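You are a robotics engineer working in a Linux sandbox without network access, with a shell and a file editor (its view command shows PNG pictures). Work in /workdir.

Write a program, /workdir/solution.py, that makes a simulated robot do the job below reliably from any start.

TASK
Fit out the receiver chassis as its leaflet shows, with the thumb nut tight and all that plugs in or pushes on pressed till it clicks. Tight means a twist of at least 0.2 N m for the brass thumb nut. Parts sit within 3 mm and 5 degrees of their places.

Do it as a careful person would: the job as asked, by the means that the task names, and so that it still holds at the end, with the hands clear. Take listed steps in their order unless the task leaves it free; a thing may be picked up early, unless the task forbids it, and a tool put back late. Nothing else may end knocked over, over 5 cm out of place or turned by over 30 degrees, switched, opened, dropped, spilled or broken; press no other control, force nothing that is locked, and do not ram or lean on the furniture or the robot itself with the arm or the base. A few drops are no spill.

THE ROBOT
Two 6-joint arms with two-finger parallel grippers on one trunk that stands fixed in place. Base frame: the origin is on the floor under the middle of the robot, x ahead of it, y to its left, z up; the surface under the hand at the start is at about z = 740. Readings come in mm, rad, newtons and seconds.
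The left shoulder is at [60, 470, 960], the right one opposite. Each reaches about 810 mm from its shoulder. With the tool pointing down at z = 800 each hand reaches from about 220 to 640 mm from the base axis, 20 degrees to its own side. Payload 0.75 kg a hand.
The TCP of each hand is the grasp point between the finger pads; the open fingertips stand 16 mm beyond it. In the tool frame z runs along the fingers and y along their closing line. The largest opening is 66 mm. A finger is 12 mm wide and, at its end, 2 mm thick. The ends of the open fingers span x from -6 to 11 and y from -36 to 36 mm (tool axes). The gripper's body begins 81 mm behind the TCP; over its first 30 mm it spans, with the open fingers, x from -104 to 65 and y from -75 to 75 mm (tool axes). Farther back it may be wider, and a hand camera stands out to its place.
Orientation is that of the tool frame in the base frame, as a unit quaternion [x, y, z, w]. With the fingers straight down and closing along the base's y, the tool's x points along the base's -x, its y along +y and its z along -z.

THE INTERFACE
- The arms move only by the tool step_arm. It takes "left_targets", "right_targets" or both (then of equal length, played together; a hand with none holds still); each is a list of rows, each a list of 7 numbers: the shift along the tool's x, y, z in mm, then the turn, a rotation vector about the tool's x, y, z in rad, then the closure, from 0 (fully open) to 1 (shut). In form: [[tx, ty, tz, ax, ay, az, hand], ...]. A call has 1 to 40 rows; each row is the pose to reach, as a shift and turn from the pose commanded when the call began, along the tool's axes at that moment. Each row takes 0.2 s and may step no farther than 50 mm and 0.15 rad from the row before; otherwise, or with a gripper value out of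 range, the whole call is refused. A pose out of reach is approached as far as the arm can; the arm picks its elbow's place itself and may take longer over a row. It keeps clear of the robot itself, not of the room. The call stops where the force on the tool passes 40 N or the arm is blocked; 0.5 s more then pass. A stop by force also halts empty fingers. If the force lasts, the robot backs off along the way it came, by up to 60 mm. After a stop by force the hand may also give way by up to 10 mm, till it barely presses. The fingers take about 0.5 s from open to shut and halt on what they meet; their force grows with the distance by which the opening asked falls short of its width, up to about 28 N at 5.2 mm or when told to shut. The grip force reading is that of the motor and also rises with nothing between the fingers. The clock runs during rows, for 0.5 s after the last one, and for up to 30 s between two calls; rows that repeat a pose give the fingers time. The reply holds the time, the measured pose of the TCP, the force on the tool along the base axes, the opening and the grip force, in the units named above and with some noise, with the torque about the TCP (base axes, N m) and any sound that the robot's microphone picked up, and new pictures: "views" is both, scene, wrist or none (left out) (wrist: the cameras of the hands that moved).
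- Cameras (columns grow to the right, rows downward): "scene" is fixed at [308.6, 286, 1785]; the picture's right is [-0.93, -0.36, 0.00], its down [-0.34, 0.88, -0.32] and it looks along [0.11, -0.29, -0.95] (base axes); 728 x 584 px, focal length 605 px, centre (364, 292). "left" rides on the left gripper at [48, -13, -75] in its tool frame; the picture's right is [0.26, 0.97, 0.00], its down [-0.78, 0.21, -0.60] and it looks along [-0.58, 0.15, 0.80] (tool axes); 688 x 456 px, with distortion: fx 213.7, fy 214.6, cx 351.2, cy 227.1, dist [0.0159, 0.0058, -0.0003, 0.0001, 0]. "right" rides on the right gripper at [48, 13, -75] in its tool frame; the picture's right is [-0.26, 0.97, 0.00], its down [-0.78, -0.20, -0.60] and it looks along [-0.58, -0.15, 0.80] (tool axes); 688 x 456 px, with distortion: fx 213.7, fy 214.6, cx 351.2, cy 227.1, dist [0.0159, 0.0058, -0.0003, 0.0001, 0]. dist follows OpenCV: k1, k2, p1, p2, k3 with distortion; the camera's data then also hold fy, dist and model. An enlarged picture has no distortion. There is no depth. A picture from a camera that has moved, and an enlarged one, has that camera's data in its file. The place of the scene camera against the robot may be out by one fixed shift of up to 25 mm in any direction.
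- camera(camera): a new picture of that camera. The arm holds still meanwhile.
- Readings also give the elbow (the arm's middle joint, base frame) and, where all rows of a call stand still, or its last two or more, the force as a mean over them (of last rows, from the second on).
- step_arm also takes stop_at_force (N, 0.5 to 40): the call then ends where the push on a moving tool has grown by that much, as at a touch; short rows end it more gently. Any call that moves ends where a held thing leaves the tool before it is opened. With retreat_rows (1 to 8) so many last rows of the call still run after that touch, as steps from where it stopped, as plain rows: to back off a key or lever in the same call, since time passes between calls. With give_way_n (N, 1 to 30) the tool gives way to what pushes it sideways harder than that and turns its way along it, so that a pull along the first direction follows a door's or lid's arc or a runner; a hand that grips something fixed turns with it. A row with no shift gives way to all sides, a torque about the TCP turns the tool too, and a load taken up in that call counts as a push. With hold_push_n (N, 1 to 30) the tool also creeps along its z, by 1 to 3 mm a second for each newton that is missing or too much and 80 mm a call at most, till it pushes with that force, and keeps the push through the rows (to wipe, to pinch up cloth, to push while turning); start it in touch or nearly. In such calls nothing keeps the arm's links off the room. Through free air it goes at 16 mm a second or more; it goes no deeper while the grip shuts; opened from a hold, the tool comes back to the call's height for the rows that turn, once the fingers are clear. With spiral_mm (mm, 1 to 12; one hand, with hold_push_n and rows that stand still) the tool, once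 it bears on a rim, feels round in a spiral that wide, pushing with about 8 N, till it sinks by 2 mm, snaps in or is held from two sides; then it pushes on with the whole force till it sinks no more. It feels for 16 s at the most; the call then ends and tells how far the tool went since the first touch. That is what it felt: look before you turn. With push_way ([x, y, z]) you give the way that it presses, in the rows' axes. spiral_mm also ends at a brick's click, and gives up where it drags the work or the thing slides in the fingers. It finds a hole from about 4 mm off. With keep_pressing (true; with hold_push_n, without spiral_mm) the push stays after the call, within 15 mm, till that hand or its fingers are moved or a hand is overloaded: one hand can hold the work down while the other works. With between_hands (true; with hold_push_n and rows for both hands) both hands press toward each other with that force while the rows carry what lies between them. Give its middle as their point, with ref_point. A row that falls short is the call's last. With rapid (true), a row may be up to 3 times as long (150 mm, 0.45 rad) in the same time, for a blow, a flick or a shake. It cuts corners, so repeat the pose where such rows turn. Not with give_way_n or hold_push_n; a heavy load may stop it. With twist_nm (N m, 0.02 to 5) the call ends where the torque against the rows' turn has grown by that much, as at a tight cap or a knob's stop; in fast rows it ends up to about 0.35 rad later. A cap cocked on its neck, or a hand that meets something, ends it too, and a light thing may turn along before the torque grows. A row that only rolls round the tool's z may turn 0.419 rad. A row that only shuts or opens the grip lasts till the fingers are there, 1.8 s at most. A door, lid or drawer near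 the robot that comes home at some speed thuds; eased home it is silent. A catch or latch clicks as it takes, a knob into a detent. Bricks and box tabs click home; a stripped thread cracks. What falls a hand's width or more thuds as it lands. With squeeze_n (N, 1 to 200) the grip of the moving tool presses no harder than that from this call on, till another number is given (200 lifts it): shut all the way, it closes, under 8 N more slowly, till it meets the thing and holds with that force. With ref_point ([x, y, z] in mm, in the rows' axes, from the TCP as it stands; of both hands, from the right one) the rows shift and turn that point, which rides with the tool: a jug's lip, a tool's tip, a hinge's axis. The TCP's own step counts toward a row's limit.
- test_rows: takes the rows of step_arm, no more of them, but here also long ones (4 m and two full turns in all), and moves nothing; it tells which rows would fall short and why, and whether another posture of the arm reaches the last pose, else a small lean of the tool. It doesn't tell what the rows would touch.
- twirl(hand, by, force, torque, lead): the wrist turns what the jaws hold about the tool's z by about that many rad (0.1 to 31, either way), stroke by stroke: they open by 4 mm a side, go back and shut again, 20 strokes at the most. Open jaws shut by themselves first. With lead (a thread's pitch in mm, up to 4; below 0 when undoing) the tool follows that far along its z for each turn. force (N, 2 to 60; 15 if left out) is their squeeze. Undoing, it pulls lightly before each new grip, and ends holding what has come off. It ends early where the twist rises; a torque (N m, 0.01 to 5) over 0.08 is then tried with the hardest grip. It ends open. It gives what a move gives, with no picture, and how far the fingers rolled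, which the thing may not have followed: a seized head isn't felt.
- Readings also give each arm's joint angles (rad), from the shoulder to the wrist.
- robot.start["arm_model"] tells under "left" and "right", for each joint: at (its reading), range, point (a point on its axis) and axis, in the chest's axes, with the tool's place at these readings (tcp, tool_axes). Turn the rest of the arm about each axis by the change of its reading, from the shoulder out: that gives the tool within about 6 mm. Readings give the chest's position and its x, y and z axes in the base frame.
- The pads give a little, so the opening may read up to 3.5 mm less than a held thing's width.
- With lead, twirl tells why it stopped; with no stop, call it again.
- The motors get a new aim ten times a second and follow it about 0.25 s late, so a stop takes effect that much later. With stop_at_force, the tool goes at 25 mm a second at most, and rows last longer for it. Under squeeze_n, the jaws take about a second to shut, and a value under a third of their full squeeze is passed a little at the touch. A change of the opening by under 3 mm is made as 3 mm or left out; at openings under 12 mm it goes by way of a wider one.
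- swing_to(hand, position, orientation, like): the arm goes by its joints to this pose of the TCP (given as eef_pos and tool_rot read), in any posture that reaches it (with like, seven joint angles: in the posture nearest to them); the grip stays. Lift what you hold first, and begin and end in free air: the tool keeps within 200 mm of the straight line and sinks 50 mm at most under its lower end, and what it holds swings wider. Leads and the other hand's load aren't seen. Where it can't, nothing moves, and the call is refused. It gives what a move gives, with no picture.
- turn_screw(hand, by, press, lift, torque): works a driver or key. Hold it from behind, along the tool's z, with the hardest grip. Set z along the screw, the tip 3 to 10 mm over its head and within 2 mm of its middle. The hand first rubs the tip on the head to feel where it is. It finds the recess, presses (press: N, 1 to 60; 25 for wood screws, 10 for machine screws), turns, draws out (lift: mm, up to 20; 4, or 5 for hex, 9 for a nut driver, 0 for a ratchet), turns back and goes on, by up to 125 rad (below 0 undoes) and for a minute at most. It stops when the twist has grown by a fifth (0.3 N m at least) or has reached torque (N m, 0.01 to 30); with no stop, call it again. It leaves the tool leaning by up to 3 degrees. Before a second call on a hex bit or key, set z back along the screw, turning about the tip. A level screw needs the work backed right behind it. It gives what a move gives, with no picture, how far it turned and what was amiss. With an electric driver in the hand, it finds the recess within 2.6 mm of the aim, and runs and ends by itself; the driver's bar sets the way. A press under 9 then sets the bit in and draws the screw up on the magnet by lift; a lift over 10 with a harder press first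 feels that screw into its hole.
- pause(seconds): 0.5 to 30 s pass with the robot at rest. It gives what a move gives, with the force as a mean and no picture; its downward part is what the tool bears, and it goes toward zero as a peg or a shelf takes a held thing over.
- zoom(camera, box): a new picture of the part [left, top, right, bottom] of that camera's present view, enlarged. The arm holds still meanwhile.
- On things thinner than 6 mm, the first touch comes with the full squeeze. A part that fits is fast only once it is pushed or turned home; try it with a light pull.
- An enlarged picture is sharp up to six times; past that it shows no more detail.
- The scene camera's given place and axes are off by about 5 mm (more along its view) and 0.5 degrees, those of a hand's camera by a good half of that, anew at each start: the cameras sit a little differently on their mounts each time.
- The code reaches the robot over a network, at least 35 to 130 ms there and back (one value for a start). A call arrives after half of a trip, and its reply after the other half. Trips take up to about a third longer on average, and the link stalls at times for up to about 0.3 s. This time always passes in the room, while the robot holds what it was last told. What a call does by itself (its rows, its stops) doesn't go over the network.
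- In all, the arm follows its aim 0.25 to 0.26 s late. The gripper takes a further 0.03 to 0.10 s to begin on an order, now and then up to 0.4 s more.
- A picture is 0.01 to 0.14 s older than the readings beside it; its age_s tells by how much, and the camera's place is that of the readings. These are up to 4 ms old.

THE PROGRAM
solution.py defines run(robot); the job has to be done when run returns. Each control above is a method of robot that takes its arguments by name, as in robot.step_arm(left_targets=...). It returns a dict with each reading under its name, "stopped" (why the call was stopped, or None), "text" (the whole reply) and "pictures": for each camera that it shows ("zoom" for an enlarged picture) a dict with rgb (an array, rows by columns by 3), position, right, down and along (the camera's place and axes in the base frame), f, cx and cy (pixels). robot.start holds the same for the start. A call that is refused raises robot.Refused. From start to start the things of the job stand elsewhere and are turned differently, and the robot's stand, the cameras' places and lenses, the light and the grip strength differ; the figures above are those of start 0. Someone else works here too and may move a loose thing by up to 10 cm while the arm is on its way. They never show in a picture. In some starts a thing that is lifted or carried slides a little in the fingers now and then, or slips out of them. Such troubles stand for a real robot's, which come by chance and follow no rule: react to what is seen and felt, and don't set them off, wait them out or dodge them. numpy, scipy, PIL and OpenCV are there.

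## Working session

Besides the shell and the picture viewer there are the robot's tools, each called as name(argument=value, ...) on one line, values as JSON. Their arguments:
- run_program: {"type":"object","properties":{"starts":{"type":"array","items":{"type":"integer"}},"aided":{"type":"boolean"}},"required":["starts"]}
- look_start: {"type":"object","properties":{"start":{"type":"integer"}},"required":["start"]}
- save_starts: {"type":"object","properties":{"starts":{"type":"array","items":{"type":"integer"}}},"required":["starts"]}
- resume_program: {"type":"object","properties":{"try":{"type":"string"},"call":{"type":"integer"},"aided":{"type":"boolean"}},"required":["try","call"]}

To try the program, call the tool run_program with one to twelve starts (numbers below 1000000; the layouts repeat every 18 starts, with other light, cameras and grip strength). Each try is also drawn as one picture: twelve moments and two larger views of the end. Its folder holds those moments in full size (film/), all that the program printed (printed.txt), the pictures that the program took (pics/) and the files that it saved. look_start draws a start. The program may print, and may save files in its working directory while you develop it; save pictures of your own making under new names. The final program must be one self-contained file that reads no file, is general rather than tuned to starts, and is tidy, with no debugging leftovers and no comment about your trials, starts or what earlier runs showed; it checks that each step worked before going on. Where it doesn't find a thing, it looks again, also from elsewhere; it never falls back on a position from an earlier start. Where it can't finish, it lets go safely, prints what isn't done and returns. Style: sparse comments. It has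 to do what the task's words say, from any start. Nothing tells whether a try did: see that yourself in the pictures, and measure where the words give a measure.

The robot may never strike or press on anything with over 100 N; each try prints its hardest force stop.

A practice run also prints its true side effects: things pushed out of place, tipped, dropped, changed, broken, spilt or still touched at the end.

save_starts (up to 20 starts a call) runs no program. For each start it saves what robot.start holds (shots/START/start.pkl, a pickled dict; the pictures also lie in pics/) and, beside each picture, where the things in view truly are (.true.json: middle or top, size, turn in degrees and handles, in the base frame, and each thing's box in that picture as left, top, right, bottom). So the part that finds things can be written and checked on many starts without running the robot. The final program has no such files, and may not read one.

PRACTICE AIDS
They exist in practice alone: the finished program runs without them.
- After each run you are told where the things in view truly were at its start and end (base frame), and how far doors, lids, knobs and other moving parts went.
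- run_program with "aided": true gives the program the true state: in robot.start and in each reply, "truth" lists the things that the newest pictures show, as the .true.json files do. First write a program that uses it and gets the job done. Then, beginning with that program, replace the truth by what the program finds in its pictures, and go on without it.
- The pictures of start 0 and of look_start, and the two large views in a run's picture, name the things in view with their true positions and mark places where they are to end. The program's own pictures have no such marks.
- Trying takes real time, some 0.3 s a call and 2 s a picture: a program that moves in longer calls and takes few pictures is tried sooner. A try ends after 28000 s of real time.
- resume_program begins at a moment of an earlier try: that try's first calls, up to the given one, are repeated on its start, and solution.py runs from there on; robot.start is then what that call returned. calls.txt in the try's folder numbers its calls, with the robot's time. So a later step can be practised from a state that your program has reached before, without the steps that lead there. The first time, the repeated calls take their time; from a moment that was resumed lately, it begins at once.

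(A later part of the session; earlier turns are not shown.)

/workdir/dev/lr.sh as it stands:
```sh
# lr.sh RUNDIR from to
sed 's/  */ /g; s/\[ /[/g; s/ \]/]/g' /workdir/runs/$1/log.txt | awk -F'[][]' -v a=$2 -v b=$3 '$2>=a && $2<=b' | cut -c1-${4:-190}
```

```bash
cd /workdir; ls; wc -l src/*.py; sh dev/lr.sh 036_start7 105 136 | cut -c1-260 | head -120
```

```text
dev
pics
runs
shots
solution.py
src
start0
    73 src/a_head.py
   172 src/b_shapes.py
   136 src/c_models.py
   202 src/d_fit.py
   186 src/e_find.py
    59 src/f_chain.py
    85 src/g_hand.py
   240 src/h_arm.py
   154 src/i_world.py
   215 src/j_plan.py
   459 src/k_job.py
  1981 total
[113] SURVEY [541.5 28.5] 0.009 missing [] weak []
[113] ===== nut post left t30 -40 +0 c11 [503.1 250.4 740.] [601. 138.8 827.] 
[115] look l ov 0.69 ch 0.00/0 d 0.7 2 | nut 0.67/56 d [0.4 -0.3 0.]
[115] settle 0 [-0.5 1.2 0.1]
[116] look l ov 0.77 ch 0.00/0 d 0.4 1 | nut 0.72/55 d [0.1 -0.4 0.]
[117] * stops so far: 1, the hardest at 41 N|stopped in row 6 (left hand): the force on the tool passed its limit at 41 N (the readings are from after the stop); the co
[117] PRINT nut: the arm was stopped in row 6 (left hand): the force on the tool passed its limit at 41 N (the readings are from after the stop); the commanded pose is now the measured one
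[118] * stops so far: 1, the hardest at 41 N
[119] * stops so far: 1, the hardest at 41 N
[129] SURVEY [541.5 28.5] 0.009 missing [] weak []
[129] ===== nut post left t30 -40 +0 c11 [503.5 249.7 740.] [601.1 138.8 827.] 
[130] * stops so far: 1, the hardest at 41 N
[131] * stops so far: 1, the hardest at 41 N
[131] look l ov 0.70 ch 0.00/0 d 0.4 1 | nut 0.68/53 d [-0. 0.4 0.]
[132] * stops so far: 1, the hardest at 41 N
[132] settle 1 [-0.9 0.4 -1.7]
[133] * stops so far: 1, the hardest at 41 N
[133] look l ov 0.80 ch 0.00/0 d 0.2 1 | nut 0.77/52 d [-0. -0.2 0.]
[134] * stops so far: 2, the hardest at 42 N|stopped in row 5 (left hand): the force on the tool passed its limit at 42 N (the readings are from after the stop); the co
[134] PRINT nut: the arm was stopped in row 5 (left hand): the force on the tool passed its limit at 42 N (the readings are from after the stop); the commanded pose is now the measured one
[135] * stops so far: 2, the hardest at 42 N
[136] * stops so far: 2, the hardest at 42 N
```

```bash
cd /workdir; cat src/k_job.py
```

```text
# ---------------------------------------------------------------- the job

PARKED = np.array([-1.3, -0.33, 1.9, 0, 1.56, 0])
TRIES = [(0, 0), (0, 0), (-1.1, 0), (1.1, 0), (0, 1.1), (0, -1.1), (0, 0), (-1.5, 1.5), (1.5, -1.5), (1.5, 1.5), (-1.5, -1.5)]
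ATTEMPTS = 7
SEATED = np.array([1.5, 1.5, 2, 0.02, 0.02])
BITING, TIGHT, FIRM = 0.14, 0.2, 0.28        # N m on the nut: come down on the plate, tight enough, and aimed at


class Fitter:
    def __init__(self, robot):
        self.robot, self.world = robot, World(robot)
        self.arms = [Arm(robot, side) for side in ("left", "right")]
        self.busy = None

    def begin(self):
        for arm in self.arms:
            arm.mount = find_mount(View(self.robot.start["pictures"][arm.side]), arm.opening, arm.mount)
            arm.drive(list(np.linspace(arm.q, PARKED, 24)[1:]))
        self.world.survey()
        for arm in self.arms:
            self.calibrate(arm)
        self.hunt()

    def calibrate(self, arm):
        """Looks at the chassis in a few postures, which shows how the arm's readings err."""
        self.use(arm)
        for x, y, z, swerve, tilt in ((-100, 90, 180, 0, 0.2), (-50, 30, 160, 0.45, 0.6), (-80, 150, 150, -0.45, 0.35), (-10, 80, 150, 0, 0.75)):
            point = self.world.chassis[:3, 3] * [1, 0, 1] + [x, y * arm.sign, z]
            self.travel(arm, pose(point, tool_axes(arm.bearing(point) + swerve * arm.sign, tilt)))
            self.world.look(arm)

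    def hunt(self):
        """Goes over the table with the hand cameras while parts are missing."""
        world = self.world
        places = world.table_places(2.5)
        for spot in apply(world.chassis, HUNT):
            if not world.missing:
                return
            arm = self.arms[int(spot[1] < 0)]
            target = overlook(arm, spot)
            if target is None:
                continue
            self.use(arm)
            arm.aim_jaws(WIDEST)
            self.travel(arm, target)
            fit = world.look(arm)
            near = places[(np.linalg.norm(places - spot, axis=1) < 150) & fit.view.shows(apply(inverse(fit.camera), places))]
            for part in find_parts(Search(fit.view, fit.camera), near, world.missing, world.others(None), fallen=world.upset):
                part.sighted = True
                world.parts.append(part)

    def use(self, arm):
        if self.busy not in (None, arm):
            self.travel(self.busy, self.busy.tool_at(PARKED), views="none")
        self.busy = arm

    def travel(self, arm, target, views="wrist"):
        points = hand_points(arm, max(arm.opening, WIDEST * (1 - arm.closure)))
        if arm.held:
            points = np.vstack([points, part_points(arm.held, arm.hold)])
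        end = arm.joints_for(target)
        path = None if end is None else route(arm, arm.q, end, points, self.world.obstacles(arm.held))
        if path is None:
            raise Trouble("there is no clear way")
        arm.drive(path[1:], views=views)

    def choose(self, kind, seat):
        """Like parts go to their seats in the same order from left to right."""
        filled = [part.seat for part in self.world.parts if part.kind == kind]
        seats = sorted((s for step in STEPS for k, s in step if k == kind and s not in filled), key=lambda s: SEATS[s][1])
        parts = sorted((part for part in self.world.loose if part.kind == kind), key=lambda part: part.foot[1])
        if not parts:
            self.world.ruled_out.clear()
            raise Trouble(f"the {kind} is nowhere to be seen")
        return parts[min(seats.index(seat), len(parts) - 1)]

    def free_spots(self, part, near):
        spots, room = grid((320, 440), (-240, 240), 20, TABLE), max(50, part.fallen * part.outside.reach + 10)
        return [spot for spot in sorted(spots, key=lambda spot: norm(spot[:2] - near))
                if gaps(spot[None] + 5 * UP, self.world.obstacles(part), 80)[:-1].min() >= room]

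    def plan(self, part, seat):
        """The next move: to the seat, else of a part that is in the way, else to a spot from which one grip does it."""
        if part.fallen:
            return self.plan_righting(part)
        entry, _, home = levels(part.kind)
        target, bodies, rise = self.world.place_of(part.kind, seat), self.world.obstacles(part), entry - home + 18
        direct = moves(self.arms, part, part.foot, target, rise, bodies)
        if direct:
            direct[0].seat = seat
            return direct[0]
        for foot in (part.foot, target):
            if not moves(self.arms, part, foot, foot, 25, bodies):
                return self.make_room(part, foot)
        for spot in self.free_spots(part, (370, 0.3 * target[1]))[::3]:
            relay = moves(self.arms, part, spot, target, rise, bodies) and moves(self.arms, part, part.foot, spot, 25, bodies)
            if relay:
                return relay[0]
        raise Trouble(f"no arm can bring the {part.kind} to its place")

    def plan_righting(self, part):
        """The move that stands a fallen part up, else one that lays it where the next move can."""
        bodies, spots = self.world.obstacles(part), self.free_spots(part, (360, np.copysign(180, part.foot[1])))

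        def righting(source, targets):
            return next(turnovers(self.arms, part, righting_holds(part.kind), source, map(pose, targets), bodies), None)

        def both_costs(relay):
            then = righting(pose(relay.foot, relay.lie), spots[:1])
            return relay.cost + (then.cost if then else 100)

        targets = laid(part.kind, spots[:1] + spots[6::20])
        move = righting(part.place, spots[::5]) or min(
            turnovers(self.arms, part, waist_holds(part.kind), part.place, targets, bodies), key=both_costs, default=None)
        if move is None:
            self.world.lose(part)
            raise Trouble(f"no hand gets at the fallen {part.kind}")
        return move

    def make_room(self, part, foot):
        """A move that stands aside a loose part which keeps the hands from having this one at foot."""
        world = self.world

        def rank(other):
            return not moves(self.arms, part, foot, foot, 25, [b for b in world.obstacles(part) if b is not other]), norm(other.foot - foot)

        near = [other for other in world.loose if other is not part and norm((other.foot - foot)[:2]) < 130]
        for other in sorted(near, key=rank):
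            if other.fallen:
                return self.plan_righting(other)
            if moves(self.arms, other, other.foot, other.foot, 25, world.obstacles(other)):
                for spot in [spot for spot in self.free_spots(other, other.foot[:2]) if norm(spot - foot) > 160][::3]:
                    aside = moves(self.arms, other, other.foot, spot, 25, world.obstacles(other))
                    if aside:
                        return aside[0]
        if foot[2] < TABLE + 10 and part.worth < 0.8:
            world.lose(part)
        raise Trouble(f"no hand gets at the {part.kind} or its place")

    def sight(self, arm, part):
        """Makes sure that the part is where it was thought to be."""
        before = part.middle
        fit = self.world.look(arm, part, part.on_table(3))
        if self.world.upset and fit.support([part]) < 0.62 and self.world.rests_otherwise(part, fit):
            raise Trouble(f"the {part.kind} doesn't lie as it seemed to")
        if fit.support([part]) < (0.3 if part.fallen else 0.2):
            self.world.lose(part)
            raise Trouble(f"the {part.kind} isn't where it was")
        if norm(part.middle - before) > 6:
            raise Trouble(f"the {part.kind} has moved")

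    def take(self, part, move):
        arm, width = move.arm, move.width

        def grip(rise):
            return raised(tool_for(move.hold, part.foot, move.taking, part.axes), rise)

        self.use(arm)
        arm.aim_jaws(width + SPARE)
        rise = hover_rise(part, grip(0))
        self.travel(arm, grip(rise))
        self.sight(arm, part)
        arm.settle(grip(rise), PAD, 2, 5)
        arm.go(grip(4), pitch=6, views="wrist")
        self.sight(arm, part)
        arm.settle(grip(0), PAD, 1.2, 1.5)
        arm.jaws(0)
        if abs(arm.opening - width + 1.5) > 4:
            self.world.lose(part)
            raise Trouble(f"the {part.kind} isn't in the fingers")
        arm.hold_on(part)
        arm.go(raised(arm.tool, 25), pitch=8, views="wrist")
        self.world.look(arm)

    def bring(self, part, move, clear):
        """Carries the part till its foot is so far above its place."""
        arm = move.arm
        self.travel(arm, self.aim(part, move, clear + 15))
        for height in (clear, None):
            grasp = arm.grasp
            if not self.world.look(arm).good and move.seat:
                raise Trouble("the hand's camera doesn't show what it should")
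            if norm(gap(arm.grasp, grasp) * [1, 1, 1, 30, 30, 30]) > 3:
                self.restance(part, move, clear)
            if height:
                arm.go(self.aim(part, move, height), pitch=5, views="wrist")

    def aim(self, part, move, height=0.0):
        if move.seat:
            move.foot = self.world.place_of(part.kind, move.seat)
        return tool_for(move.arm.hold, move.foot + height * UP, move.setting, move.lie)

    def restance(self, part, move, clear):
        """Chooses the azimuth anew for a part that has slid in the fingers."""
        arm = move.arm
        points = hand_points(arm, move.width + SPARE)
        ways = stances(arm, arm.hold, move.foot, clear + 15, points, self.world.obstacles(part), move.lie)
        if not ways:
            raise Trouble(f"the {part.kind} has slid in the fingers")
        move.setting = min(ways, key=lambda way: way[0] + 3 * abs(way[1] - move.setting))[1]
        arm.go(self.aim(part, move, clear + 5), pitch=5, views="wrist")

    def let_go(self, part, move):
        arm = move.arm
        part.place, part.seat, part.pivot = arm.tool @ arm.hold, move.seat, 0.0
        arm.held = None
        arm.jaws(move.width + SPARE - 2)

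    def back_off(self, arm, part, place):
        """Lifts the open hand off the part and looks at it, from the place where it should be."""
        arm.drive(climb(arm, arm.q, arm.tool[2, 3] + hover_rise(part, arm.tool))[1:], views="wrist")
        part.place = place
        return self.world.look(arm, part, SEATED if part.seat else part.on_table(3))

    def set_down(self, part, move):
        arm = move.arm
        self.bring(part, move, 8)
        if arm.lower(self.aim(part, move), arm.hold[:3, 3], 0, 3) > 4:
            raise Trouble(f"the {part.kind} doesn't come down on the table")
        arm.bear(arm.q, arm.hold[:3, 3], 0)
        self.let_go(part, move)
        self.back_off(arm, part, pose((*part.foot[:2], move.foot[2]), move.lie))
        part.doubt = part.on_table(1)

    def enter(self, part, move):
        """Feels the part into its seat, trying round about where it is held up; tells the tool's pose for it there."""
        arm = move.arm
        entry = levels(part.kind)[0] - levels(part.kind)[2]
        fine = move.seat not in SOCKETS and part.kind != "transformer"
        for offset in TRIES:
            target = nudged(self.aim(part, move), np.r_[offset, 0, 0, 0, 0])
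            arm.settle(raised(target, entry + 3), arm.hold[:3, 3], 0.7 if fine else 1.2, 2)
            height = arm.lower(target, arm.hold[:3, 3], entry - 4, 2.5)
            if part.kind == "nut" and entry - 3 <= height < entry + 2:
                height = self.start_nut(part, move, offset)
            if height < entry - 3:
                return target
            arm.go(raised(arm.tool, 7))
            arm.go(self.aim(part, move, entry + 5), views="wrist")
            self.world.look(arm)
        raise Trouble(f"the {part.kind} doesn't go into its seat")

    def slide_down(self, part, move, target, rest):
        """Lowers the entered part to where it rests, and sets it straight where it jams on the way."""
        arm = move.arm
        for _ in range(3):
            height = arm.lower(target, arm.hold[:3, 3], rest, 4)
            if height < rest + 5 or arm.clicked:
                return
            arm.go(raised(arm.tool, 4), views="wrist")
            self.world.look(arm)
            target = self.aim(part, move)
            arm.settle(raised(target, height + 3), arm.hold[:3, 3], 0.7, 2, tries=3)

    def start_nut(self, part, move, offset):
        """Turns the nut on the stud's end under a light push, so that it drops on; tells how high it stands then."""
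        arm = move.arm
        foot = np.r_[move.foot[:2] + offset, (arm.tool @ arm.hold)[2, 3] - 0.5]
        span = stroke_span(arm, arm.hold, foot, hand_points(arm, arm.opening), self.world.obstacles(part))
        arm.circle(arm.hold, foot, move.setting, min(span, default=move.setting), push=2.0)
        arm.bear(arm.q, arm.hold[:3, 3], 0)
        return (arm.tool @ arm.hold)[2, 3] - move.foot[2]

    def insert(self, kind, seat):
        part = self.choose(kind, seat)
        move = self.plan(part, seat)
        for _ in range(6):
            if not move.seat:
                self.take(move.part, move)
                self.set_down(move.part, move)
                move = self.plan(part, seat)
        if not move.seat:
            raise Trouble(f"no arm can bring the {kind} to its place")
        arm, (entry, rest, home) = move.arm, levels(kind)
        self.take(part, move)
        if kind == "nut":
            span = stroke_span(arm, arm.hold, move.foot + (entry - home) * UP, hand_points(arm, arm.opening), self.world.obstacles(part))
            move.setting = min(max(span, default=move.setting), arm.bearing(move.foot) + 0.6)
        self.bring(part, move, entry - home + 4)
        target = self.enter(part, move)
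        arm.clicked = False
        if kind != "nut":
            self.slide_down(part, move, target, rest - home + (seat != "post"))
        if seat != "post":
            arm.press(arm.hold[:3, 3], move.foot[2] - 3, 25)
        if kind != "nut" and not arm.clicked and (arm.tool @ arm.hold)[2, 3] > move.foot[2] + 5:
            raise Trouble(f"the {kind} sticks on its way down")
        self.let_go(part, move)
        part.home = arm.clicked or (seat == "post" and kind != "nut")
        return part

    def press_on_top(self, part):
        """Presses a part home with the fingertips on its top."""
        opening = 24 if part.kind == "screen" else 8
        foot, bodies = self.world.place_of(part.kind, part.seat), self.world.obstacles(part)
        holds = [hold_at(tilt, part.outside.height, TIP) for tilt in np.radians(np.arange(15, 61, 5))]
        ways = [(cost + 3 * np.arccos(-hold[2, 2]), azimuth, hold, arm) for arm in self.arms for hold in holds
                for cost, azimuth in stances(arm, hold, foot, 20, hand_points(arm, opening), bodies)[:1]]
        if not ways:
            raise Trouble(f"no arm reaches the top of the {part.kind}")
        _, azimuth, hold, arm = min(ways, key=lambda way: way[0])
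        self.use(arm)
        arm.aim_jaws(opening)
        self.travel(arm, tool_for(hold, foot + 16 * UP, azimuth))
        self.world.look(arm, part, SEATED)
        target = tool_for(hold, np.r_[part.foot[:2], foot[2]], azimuth)
        arm.settle(raised(target, 9), TIP, 1.2, 3)
        arm.clicked = False
        arm.lower(target, TIP, 0, 3)
        arm.press(TIP, foot[2] + part.outside.height - 7, 32)
        part.home = arm.clicked
        self.check(arm, part)

    def check(self, arm, part):
        """Backs off and makes sure that the part stands in its seat."""
        fit = self.back_off(arm, part, pose(self.world.place_of(part.kind, part.seat)))
        place = pose(self.world.place_of(part.kind, part.seat))
        miss = gap(part.place, place)
        part.place, part.doubt = place, standing(1) if part.seat == "post" else None
        if not part.home and fit.support([part]) < 0.25:
            self.world.lose(part)
            raise Trouble(f"the {part.kind} isn't in its seat")
        if part.seat == "post" and (fit.support([part]) < 0.3 or norm(miss[:3]) > 4):
            self.world.lose(part)
            raise Trouble(f"the {part.kind} doesn't lie on its post")

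    def tighten(self, part):
        """Runs the nut down in long strokes round the post, then draws it tight."""
        world, opening = self.world, GRIPS["nut"][0] + SPARE
        holds = [hold_for(tilt, -2) @ pose((-1, 0, 0)) for tilt in np.radians([35, 40, 30, 45, 25, 50, 55])]
        ways = [(stroke_span(arm, hold, world.place_of("nut", "post"), hand_points(arm, opening), world.obstacles(part)), hold, arm)
                for arm in self.arms for hold in holds]
        span, hold, arm = max(ways, key=lambda way: len(way[0]))
        if len(span) < 3:
            raise Trouble("no arm can turn the nut")
        first, last = max(span), min(span)
        self.use(arm)
        arm.aim_jaws(opening)
        if norm(apply(arm.tool, PAD) - part.foot) > 20:
            self.travel(arm, tool_for(hold, part.foot + 30 * UP, first))
            world.look(arm, part, SEATED)
        best, origin = 0.0, world.place_of("nut", "post")
        for _ in range(int(60 / (first - last))):
            height = self.round_nut(arm, part, hold, first)
            if height > 0.2:
                grasp, loose = self.pinch_nut(arm, part), height > 5.5
                dragged = (part.foot - origin) * [1, 1, 0]       # the strokes lean against any creep of the chassis
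                free = arm.circle(grasp, part.foot - dragged / max(4, norm(dragged) / 1.5), first, last, push=1.5 * loose, twist_nm=0.13)
                if loose:
                    arm.bear(arm.q, PAD, 0)
                arm.jaws(opening)
            if height <= 0.2 or not (free or height > 3):
                best = self.draw_tight(arm, part, hold, np.arange(first, max(last, first - 1.1), -0.06))
                if best > BITING:
                    break
        part.home = best > BITING
        self.check(arm, part)
        if not part.home:
            raise Trouble("the nut doesn't come tight")
        if best < TIGHT:
            print(f"The fingers slip on the nut at {best:.2f} N m: it may not be tight enough.")

    def round_nut(self, arm, part, hold, azimuth):
        """Sets the open fingers round the nut; tells how far that has still to go down."""
        arm.circle(hold, part.foot + UP, arm.azimuth, azimuth, pitch=0.12, views="wrist")
        part.place = pose(np.r_[self.world.place_of("nut", "post")[:2], part.foot[2]])
        fit = self.world.look(arm, part, np.array([0.2, 0.2, 1, 0.003, 0.003]))
        if not fit.good or fit.support([part]) < 0.3:
            raise Trouble("the nut isn't to be seen on its post")
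        home = self.world.place_of("nut", "post")
        part.place = pose(np.r_[home[:2], part.foot[2]])
        arm.settle(tool_for(hold, part.foot, azimuth), PAD, 1.2, 2)
        return part.foot[2] - home[2]

    def pinch_nut(self, arm, part):
        arm.jaws(0)
        if abs(arm.opening - GRIPS["nut"][0] + 1.5) > 4:
            raise Trouble("the nut isn't in the fingers")
        return pinched(inverse(arm.tool) @ part.place)

    def draw_tight(self, arm, part, hold, azimuths):
        """Short strokes, each in a fresh grip; tells the most torque beyond what the empty hand shows on the same way."""
        steps = list(zip(azimuths, azimuths[1:]))
        self.round_nut(arm, part, hold, azimuths[0])
        idle, peaks = gaussian_filter1d([arm.twist(hold, part.foot, *step) for step in steps], 2), []
        for begin in list(range(0, len(steps) - 2, 6)) * 6:
            self.round_nut(arm, part, hold, azimuths[begin])
            grasp = self.pinch_nut(arm, part)
            torques = [arm.twist(grasp, part.foot, *step) for step in steps[begin:begin + 6]] - idle[begin:begin + 6]
            peaks.append(max(torques[1:] + torques[:-1]) / 2)
            arm.jaws(GRIPS["nut"][0] + SPARE)
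            biting = sum(peak > BITING for peak in peaks)
            if (max(peaks) >= FIRM and biting >= 2) or biting >= 6 or (len(peaks) >= 6 and not biting):
                break
        return max(peaks)

    def fit(self, kind, seat):
        part = next((part for part in self.world.parts if (part.kind, part.seat) == (kind, seat)), None)
        if part is None:
            part = self.insert(kind, seat)
            if kind != "nut":
                self.check(self.busy, part)
        if kind == "nut" and not part.home:
            self.tighten(part)
        elif not part.home:
            self.press_on_top(part)
        if not part.home:
            raise Trouble(f"the {kind} doesn't click")

    def clear(self):
        """Stands anything held on the table and takes the hand away."""
        arm = self.busy
        if arm is None:
            return
        part = arm.held
        if part and arm.opening < 8:
            arm.held = None
            self.world.parts.remove(part)
        elif part:
            points, spots = hand_points(arm, arm.opening + SPARE), self.free_spots(part, (370, 0.5 * arm.tool[1, 3]))
            for place in [pose(spot) for spot in spots] + laid(part.kind, spots[::10]):
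                ways = stances(arm, arm.hold, place[:3, 3], 25, points, self.world.obstacles(part), place[:3, :3])
                if ways:
                    self.set_down(part, Move(0, arm, part, arm.opening + 1.5, arm.hold, None, ways[0][1], place[:3, 3], place[:3, :3]))
                    break
        elif arm.closure == 1:
            arm.jaws(arm.opening + SPARE)
        arm.drive(climb(arm, arm.q, 940)[1:])
        self.use(None)

    def persist(self, kind, seat):
        for attempt in range(ATTEMPTS):
            try:
                if attempt:
                    self.clear()
                    self.world.survey(LEAST_WORTH - 0.04 * max(attempt - 2, 0))
                    self.hunt()
                return self.fit(kind, seat)
            except Trouble as trouble:
                print(f"{kind}: {trouble}")
                self.world.upset = True
        raise Trouble(f"the {kind} can't be fitted")


def run(robot):
    fitter = Fitter(robot)
    undone = [job for step in STEPS for job in step]
    try:
        fitter.begin()
        while undone:
            fitter.persist(*undone[0])
            undone.pop(0)
    except (Trouble, robot.Refused) as trouble:
        print(f"Stopped: {trouble}. Not done:", ", ".join(f"{kind} ({seat})" for kind, seat in undone))
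    try:
        fitter.clear()
    except (Trouble, robot.Refused) as trouble:
        print(f"The hand isn't clear: {trouble}.")
```

```bash
cd /workdir; cat src/a_head.py src/b_shapes.py src/c_models.py
```

```text
"""Fits out the receiver chassis as its leaflet shows."""
import re
from copy import copy
from functools import cached_property
from itertools import product

import cv2
import numpy as np
from scipy.linalg import block_diag
from scipy.ndimage import gaussian_filter1d, minimum_filter1d
from scipy.spatial import ConvexHull
from scipy.spatial.transform import Rotation

UP = np.array([0.0, 0.0, 1.0])
TABLE = 740.0


def turn(vector):
    return Rotation.from_rotvec(vector).as_matrix()


def turn_of(matrix):
    return Rotation.from_matrix(matrix).as_rotvec()


def about_y(angle):
    c, s = np.cos(angle), np.sin(angle)
    return np.array([[c, 0, s], [0, 1, 0], [-s, 0, c]])


def about_z(angle):
    c, s = np.cos(angle), np.sin(angle)
    return np.array([[c, -s, 0], [s, c, 0], [0, 0, 1]])


def unit(v):
    return v / np.maximum(np.linalg.norm(v, axis=-1, keepdims=True), 1e-9)


def norm(v):
    return float(np.linalg.norm(v))


def pose(position=(0, 0, 0), axes=None):
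    T = np.eye(4)
    T[:3, 3] = position
    if axes is not None:
        T[:3, :3] = axes
    return T


def inverse(T):
    return pose(-T[:3, :3].T @ T[:3, 3], T[:3, :3].T)


def apply(T, points):
    return np.asarray(points, float) @ T[:3, :3].T + T[:3, 3]


def nudged(T, twist):
    """T shifted by twist[:3] and turned about its own origin by twist[3:]."""
    return pose(T[:3, 3] + twist[:3], turn(twist[3:]) @ T[:3, :3])


def raised(T, height):
    return pose(T[:3, 3] + height * UP, T[:3, :3])


def gap(A, B):
    """The twist that takes B to A."""
    return np.r_[A[:3, 3] - B[:3, 3], turn_of(A[:3, :3] @ B[:3, :3].T)]


# ---------------------------------------------------------------- shapes

GREY = (128, 128, 128)


def shaded(colour, upward):
    return np.asarray(colour, float) * (0.72 + 0.28 * np.clip(upward, -0.5, 1))[..., None]


class Round:
    """A solid of revolution. Rows are (radius, height, colour of the band that ends there); gloss brightens a side that faces up."""

    def __init__(self, *rows, gloss=0.0):
        self.gloss = gloss
        self.r = np.array([row[0] for row in rows], float)
        self.z = np.array([row[1] for row in rows], float)
        self.colour = np.array([row[2] for row in rows[1:]], float)
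        self.height, self.radius = self.z.max(), self.r.max()
        self.middle = np.array([0, 0, (self.height + self.z.min()) / 2])
        self.reach = np.hypot(self.radius, self.height - self.middle[2]) + 0.1

    @cached_property
    def field(self):
        """Distance by radius and height, with the space under any overhang counted as solid."""
        along = np.arange(0, len(self.r) - 0.9, 0.2)
        r, z = (np.interp(along, np.arange(len(v)), v) for v in (self.r, self.z))
        return np.hypot(np.maximum(np.arange(90)[:, None, None] - r, 0), np.maximum(np.arange(170)[:, None] - z, 0)).min(-1)

    @cached_property
    def rests(self):
        """The poses in which it lies still with its middle over the origin, the upright one first."""
        leans = np.radians(np.arange(181))
        heights = (np.outer(np.sin(leans), self.r) - np.outer(np.cos(leans), self.z - self.middle[2])).max(1)
        still = np.flatnonzero(heights == minimum_filter1d(heights, 25))
        return [pose(heights[n] * UP, about_y(leans[n])) @ pose(-self.middle) for n in still]

    def distance(self, points):
        r, z = np.hypot(points[:, 0], points[:, 1]) + 0.5, points[:, 2] + 0.5
        return np.hypot(self.field[np.minimum(r, 89).astype(int), np.clip(z, 0, 169).astype(int)], np.minimum(z, 0))

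    def hit(self, eye, rays, up):
        dr, dz = np.diff(self.r), np.diff(self.z)
        flat = np.abs(dz) < 1e-6
        slope = dr / np.where(flat, 1, dz)
        dx, dy, dh = rays[:, :1], rays[:, 1:2], rays[:, 2:]
        r_eye = self.r[:-1] + slope * (eye[2] - self.z[:-1])
        a = dx * dx + dy * dy - (slope * dh) ** 2
        b = eye[0] * dx + eye[1] * dy - r_eye * slope * dh
        c = eye[0] ** 2 + eye[1] ** 2 - r_eye ** 2
        with np.errstate(all="ignore"):
            t = (-b - np.sign(dz) * np.sqrt(b * b - a * c)) / a
            share = (eye[2] + t * dh - self.z[:-1]) / dz
            tf = (self.z[:-1][flat] - eye[2]) / dh
            t[:, flat] = tf
            share[:, flat] = (np.hypot(eye[0] + tf * dx, eye[1] + tf * dy) - self.r[:-1][flat]) / dr[flat]
            t = np.where((share >= 0) & (share <= 1) & (t > 0), t, np.inf)
        band, t = t.argmin(1), t.min(1)
        outward = unit(eye[:2] + np.minimum(t, 1e4)[:, None] * rays[:, :2]) @ up[:2]
        colour = self.colour[band] * (1 + self.gloss * np.outer(np.maximum(outward, 0) ** 2 * (dz[band] > 1), (1, 0.8, 0.6)))
        return t, shaded(colour, (dz[band] * outward - dr[band] * up[2]) / np.hypot(dr, dz)[band])

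    def edges(self, eye, spacing):
        """Points and tangents along the rims and the outline, and the profile place of each."""
        points, tangents, places = [], [], []
        for i, (r, z) in enumerate(zip(self.r, self.z)):
            n = int(np.clip(2 * np.pi * r / spacing, 8, 72)) if r else 0
            a = (np.arange(n) + 0.37 * i) * 2 * np.pi / max(n, 1)
            points.append(np.c_[r * np.cos(a), r * np.sin(a), np.full(n, z)])
            tangents.append(np.c_[-np.sin(a), np.cos(a), np.zeros(n)])
            places.append(np.full(n, float(i)))
        far, side = np.hypot(eye[0], eye[1]), np.arctan2(eye[1], eye[0])
        for i, (dr, dz) in enumerate(zip(np.diff(self.r), np.diff(self.z))):
            r_eye = self.r[i] + dr / dz * (eye[2] - self.z[i]) if dz > 1.5 else np.inf
            if abs(r_eye) >= far:
                continue
            n = int(np.clip(dz / spacing, 1, 20))
            s = (np.arange(n) + 0.5) / n
            for a in side + np.arccos(r_eye / far) * np.array([-1, 1]):
                r = self.r[i] + s * dr
                points.append(np.c_[r * np.cos(a), r * np.sin(a), self.z[i] + s * dz])
                tangents.append(np.tile(unit(np.array([dr * np.cos(a), dr * np.sin(a), dz])), (n, 1)))
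                places.append(i + s)
        return np.vstack(points), np.vstack(tangents), np.concatenate(places)


class Block:
    """A convex solid round its corners. It hides things; its own edges aren't used."""

    def __init__(self, corners, colour):
        self.corners, self.colour = np.array(corners, float), colour
        self.planes = np.unique(ConvexHull(self.corners).equations.round(6), axis=0)
        self.middle = (self.corners.min(0) + self.corners.max(0)) / 2
        self.reach = np.linalg.norm(self.corners - self.middle, axis=1).max()

    def distance(self, points):
        return np.maximum((points @ self.planes[:, :3].T + self.planes[:, 3]).max(1), 0)

    def hit(self, eye, rays, up):
        rate = rays @ self.planes[:, :3].T
        t = -(self.planes[:, :3] @ eye + self.planes[:, 3]) / np.where(rate == 0, 1e-12, rate)
        enter = np.where(rate < 0, t, -np.inf)
        first, last = enter.max(1), np.where(rate >= 0, t, np.inf).min(1)
        colours = shaded(self.colour, self.planes[:, :3] @ up)[enter.argmax(1)]
        return np.where((first < last) & (first > 0), first, np.inf), colours


def box(x, y, z):
    return [(a, b, c) for a in x for b in y for c in z]


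def standing(doubt):
    return np.array([doubt, doubt, 1e-2, 1e-4, 1e-4])


class Body:
    """A shape at a place. Its doubt holds the spreads of its shift (mm) and of its lean (rad) about the pivot height."""

    def __init__(self, kind, shape, place, doubt=None):
        self.kind, self.shape, self.place, self.doubt = kind, shape, place, doubt
        self.seat, self.pivot, self.home, self.sighted, self.worth = None, 0.0, False, False, 1.0

    @property
    def outside(self):
        return GLASS.get(self.kind, self.shape)

    @property
    def foot(self):
        return self.place[:3, 3]

    @property
    def axes(self):
        return self.place[:3, :3]

    @property
    def middle(self):
        return apply(self.place, self.outside.middle)

    @property
    def spine(self):
        return apply(self.place, np.outer(np.linspace(0.1, 0.9, 5) * self.outside.height, UP))

    @property
    def top(self):
        return self.foot[2] + (self.outside.r * norm(self.axes[2, :2]) + self.outside.z * self.axes[2, 2]).max()

    @property
    def fallen(self):
        return self.axes[2, 2] < 0.9

    def on_table(self, doubt):
        """The doubt of a place on the table that is known to so many mm."""
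        return standing(doubt) if abs(self.axes[2, 2]) > 0.9 else np.array([0.3, doubt, doubt, doubt / 20, 0.02])


def cast(eye, rays, bodies):
    """Depth, colour and body number of what each ray meets first."""
    depth = np.full(len(rays), 1e4)
    colour = np.tile(np.array(GREY, float), (len(rays), 1))
    owner = np.full(len(rays), -1)
    for number, body in enumerate(bodies):
        to_middle = apply(body.place, body.shape.middle) - eye
        along = rays @ to_middle
        near = np.flatnonzero((to_middle @ to_middle - along ** 2 < body.shape.reach ** 2)
                              & (along > -body.shape.reach) & (along - body.shape.reach < depth))
        if len(near):
            t, c = body.shape.hit((eye - body.foot) @ body.axes, rays[near] @ body.axes, body.axes[2])
            first = t < depth[near]
            near = near[first]
            depth[near], colour[near], owner[near] = t[first], c[first], number
    return depth, colour, owner


# ---------------------------------------------------------------- the kit

BLACK, BROWN, CREAM, STEEL = (52, 49, 47), (72, 48, 36), (225, 214, 190), (145, 145, 143)
RED, YELLOW, GREEN, BLUE = (170, 52, 40), (232, 176, 38), (60, 122, 70), (55, 80, 150)
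COPPER, BRASS, WIRE = (140, 68, 26), (128, 88, 22), (105, 42, 12)
MIRROR, MICA, SHEEN, DECK_GREY = (72, 68, 62), (152, 152, 150), (130, 114, 97), (135, 128, 120)

DECK = 46.0
SOCKETS = {
    "long": (-64, 130, (127, 38, 30)), "medium": (-64, 82, (162, 124, 26)), "short": (-64, 34, (41, 89, 51)),
    "ECH3": (0, 74, (100, 33, 28)), "IF1": (0, 22, (141, 81, 47)), "EF1": (0, -30, None),
    "IF2": (0, -82, (141, 81, 47)), "EF2": (0, -134, None),
    "volts": (64, 44, (178, 166, 147)), "EL3": (64, -14, (40, 37, 38)), "32uF": (64, -72, (39, 58, 114)),
    "AZ1": (64, -130, (149, 120, 55)),
}
SHAFTS = {"volume": (-66, -24), "tone": (-66, -76), "tuning": (-66, -130)}
POST = (60.5, 109.8)


def socket_shape(ring):
    start = [(19.6, 0, ring), (16.8, 0, ring)] if ring else [(16.8, 0, BROWN)]
    return Round(*start, (16.8, 12.5, BROWN), (14.8, 14, BROWN), (13.1, 12.2, BROWN), (13.1, 2, (55, 30, 16)),
                 (10.9, 2, (40, 24, 14)), (0, 2, ring or (50, 32, 22)))


def chassis_bodies(place):
    """The bare chassis; place is the middle of its deck."""
    x, y = 97.5, 160.0
    post = Round((27, 0, BLACK), (27, 0.4, BLACK), (9, 0.4, (39, 36, 34)), (9, 20, CREAM), (6.5, 24, CREAM),
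                 (2.5, 24, CREAM), (2.5, 52, (205, 190, 170)), (1.8, 52.5, SHEEN), (0, 52.5, SHEEN))
    shaft = Round((6, 0, BRASS), (6, 3.1, BRASS), (3, 3.1, BRASS), (3, 13.1, SHEEN), (1.6, 14.3, SHEEN), (0, 14.3, SHEEN))
    bodies = [Body("deck", Block(box((-x, x), (-y, y), (-40, -0.05)), DECK_GREY), place),
              Body("vanes", Block(box((-23.5, 16.5), (101, 154), (0, 31)), (110, 108, 108)), place),
              Body("post", post, place @ pose((*POST, 0)))]
    bodies += [Body(name, socket_shape(s[2]), place @ pose((*s[:2], 0))) for name, s in SOCKETS.items()]
    return bodies + [Body(name, shaft, place @ pose((*s, 0))) for name, s in SHAFTS.items()]


def surroundings(place):
    """What to keep away from: the leaflet that leans behind the chassis, the kit that lies to its left, and the robot's trunk."""
    leaflet = box((190, 330), (-228, 208), (-DECK,)) + box((335,), (-228, 208), (220,))
    return [Body("leaflet", Block(leaflet, GREY), place),
            Body("other kit", Block(box((-125, 200), (392, 700), (-DECK, 25)), GREY), place),
            Body("trunk", Block(box((-200, 200), (-620, 620), (TABLE, 890)), GREY), pose())]


def plug_foot(colour, collar=14.8):
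    return [(0, 0, colour), (11.8, 0, colour), (12.6, 0.8, colour), (12.6, 12.1, colour), (collar, 12.1, colour), (collar, 20.6, colour)]


def coil(colour):
    return Round(*plug_foot(colour), (13.8, 22, colour), (11.8, 22, colour), (11.8, 28, colour), (12.4, 28, colour), (12.4, 42.3, COPPER),
                 (11.8, 42.3, colour), (11.8, 56.9, colour), (11, 58, colour), (3.8, 58, colour), (0, 58, BLACK))


def can(colour, radius, height):
    return Round(*plug_foot(BLACK, radius), (radius, 21.3, BLACK), (radius, height - 3.3, colour), (radius - 3.2, height, colour),
                 (5, height, colour), (0, height, SHEEN))


def bulb(belly, middle, neck, height, colour):
    return Round(*plug_foot(BLACK), (12.7, 21.7, BLACK), (belly - 1.8, middle - 13, colour), (belly, middle, colour),
                 (belly - 0.8, middle + 8, colour), (11.3, neck, colour), (11, height - 8.7, MIRROR), (9.8, height - 5.2, MIRROR),
                 (5.6, height - 1.4, MIRROR), (0, height, MIRROR))


def clear_tube(height):
    """What shows of a clear tube: its foot and the works inside the glass."""
    return Round(*plug_foot(BLACK), (13.2, 22, BLACK), (6.8, 22, MIRROR), (6.8, 29.2, STEEL), (10.4, 29.2, MICA), (10.4, 29.6, MICA),
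                 (6.8, 29.6, MICA), (6.8, height - 18.3, STEEL), (10.4, height - 18.3, MICA), (10.4, height - 17.9, MICA),
                 (0, height - 17.9, MICA), (0, height - 7.1, STEEL), (10.6, height - 7.1, STEEL), (8, height - 2.3, (122, 115, 110)),
                 (0, height - 2.3, SHEEN))


def knob(colour, radius):
    return Round((0, 0, colour), (radius, 0, colour), (radius, 2.3, colour), (radius - 2.1, 3, colour), (radius - 2, 15.7, colour),
                 (radius - 2.6, 17.9, colour), (radius - 5, 17.9, colour), (0, 17.9, (138, 96, 28)))


SHAPES = {
    "transformer": Round((11, 0, WIRE), (26.5, 0, WIRE), (28, 3, WIRE), (28, 7, WIRE), (28, 21.2, (215, 195, 105)), (28, 23.8, WIRE),
                         (26.7, 27, WIRE), (24, 28, WIRE), (13, 28, WIRE), (10.8, 26.6, WIRE), (10.8, 0, (45, 22, 10))),
    "plate": Round((3, 0, STEEL), (21.9, 0, STEEL), (21.9, 2.5, STEEL), (8.8, 2.5, (126, 116, 105)), (8.8, 12, (175, 175, 170)),
                   (4, 12, (127, 116, 103)), (3, 10.5, SHEEN), (3, 0, (55, 52, 46))),
    "nut": Round((3, 0, BRASS), (8, 0, BRASS), (8, 5.8, BRASS), (12.2, 5.8, BRASS), (12.2, 13.8, BRASS), (11.5, 15, BRASS),
                 (3, 15, (114, 74, 13)), (3, 0, (55, 36, 11))),
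    "black knob": knob((46, 44, 42), 11.9), "brown knob": knob((68, 44, 34), 17.9),
    "voltage plug": Round(*plug_foot(CREAM), (13.5, 21.8, CREAM), (12.5, 21.8, CREAM), (12.5, 35.8, CREAM), (0, 35.8, CREAM)),
    "red coil": coil(RED), "yellow coil": coil(YELLOW), "green coil": coil(GREEN),
    "copper can": can((130, 64, 26), 16.8, 70), "capacitor": can(BLUE, 15.7, 76),
    "short tube": clear_tube(76), "tall tube": clear_tube(104),
    "screen": Round((0, 39, BLACK), (17.8, 39, BLACK), (17.8, 0, MIRROR), (18.6, 0, STEEL), (19.6, 1.4, STEEL), (19.6, 8, (118, 120, 122)),
                    (18.6, 9, (175, 168, 162)), (18.6, 79.5, STEEL), (17, 82.2, STEEL), (8.7, 82.5, (172, 146, 120)),
                    (8.7, 40, (85, 80, 75)), (0, 40, MIRROR), gloss=0.6),
    "red tube": bulb(16.3, 46.5, 69, 84, (123, 40, 30)), "yellow tube": bulb(17.6, 52, 76, 92, (139, 111, 47)),
}
GLASS = {"short tube": bulb(15, 44, 62, 76, MICA), "tall tube": bulb(19.5, 58, 88, 104, MICA)}

# Width where a part is gripped, and heights above its foot that suit the fingertips, the best first.
GRIPS = {
    "transformer": (56, (9, 13)), "plate": (18, (4.5,)), "nut": (24.4, (5,)), "black knob": (20, (5,)), "brown knob": (32, (5,)),
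    "voltage plug": (25.4, (23.5,)), "red coil": (24, (34, 42)), "yellow coil": (24, (34, 42)), "green coil": (24, (34, 42)),
    "copper can": (34, (44, 52)), "capacitor": (32, (50, 58)), "screen": (39, (60, 67)),
    "short tube": (23, (60,)), "tall tube": (23, (86,)), "red tube": (23, (67,)), "yellow tube": (23, (76,)),
}
# Width and height of the places where a part is wider than near by, so that it can be gripped there from any side.
COLLAR = (29.6, 16)
WAISTS = {
    "transformer": [(56, 14)], "nut": [(24.4, 10), (24.4, 4)], "black knob": [(23, 3)], "brown knob": [(35, 3)],
    "copper can": [(34, 35), (34, 16)], "capacitor": [(32, 38), (32, 16)], "screen": [(37, 41), (39, 8)],
    "short tube": [(30, 46), COLLAR], "tall tube": [(39, 60), COLLAR], "red tube": [(32.6, 48), COLLAR], "yellow tube": [(35, 54), COLLAR],
}
# Height of a part's foot above the deck where it first meets its seat, where it rests, and where it is home.
LEVELS = {"transformer": (24, 1, 1), "plate": (52.5, 29, 29), "nut": (52.5, 47.5, 41),
          "black knob": (14, 5.3, 4), "brown knob": (14, 5.3, 4), "screen": (78, 1.8, 0.5)}
SEATS = {"post": POST, **SHAFTS, **{name: socket[:2] for name, socket in SOCKETS.items()}}
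STEPS = [
    [("transformer", "post")], [("plate", "post")], [("nut", "post")],
    [("black knob", "volume"), ("black knob", "tone"), ("brown knob", "tuning")],
    [("voltage plug", "volts"), ("green coil", "short"), ("yellow coil", "medium"), ("red coil", "long")],
    [("capacitor", "32uF"), ("copper can", "IF2"), ("copper can", "IF1")],
    [("short tube", "EF1"), ("short tube", "EF2")],
    [("screen", "EF1"), ("screen", "EF2")],
    [("tall tube", "EL3"), ("yellow tube", "AZ1"), ("red tube", "ECH3")],
]


def fallen_rests(kind):
    """The poses from which a part can be stood up. The transformer is the same either way up, and the plate can't be turned over."""
    return GLASS.get(kind, SHAPES[kind]).rests[1:-1 if kind in ("transformer", "plate") else None]


def levels(kind):
    return LEVELS.get(kind, (13, 3.3, 2))
```

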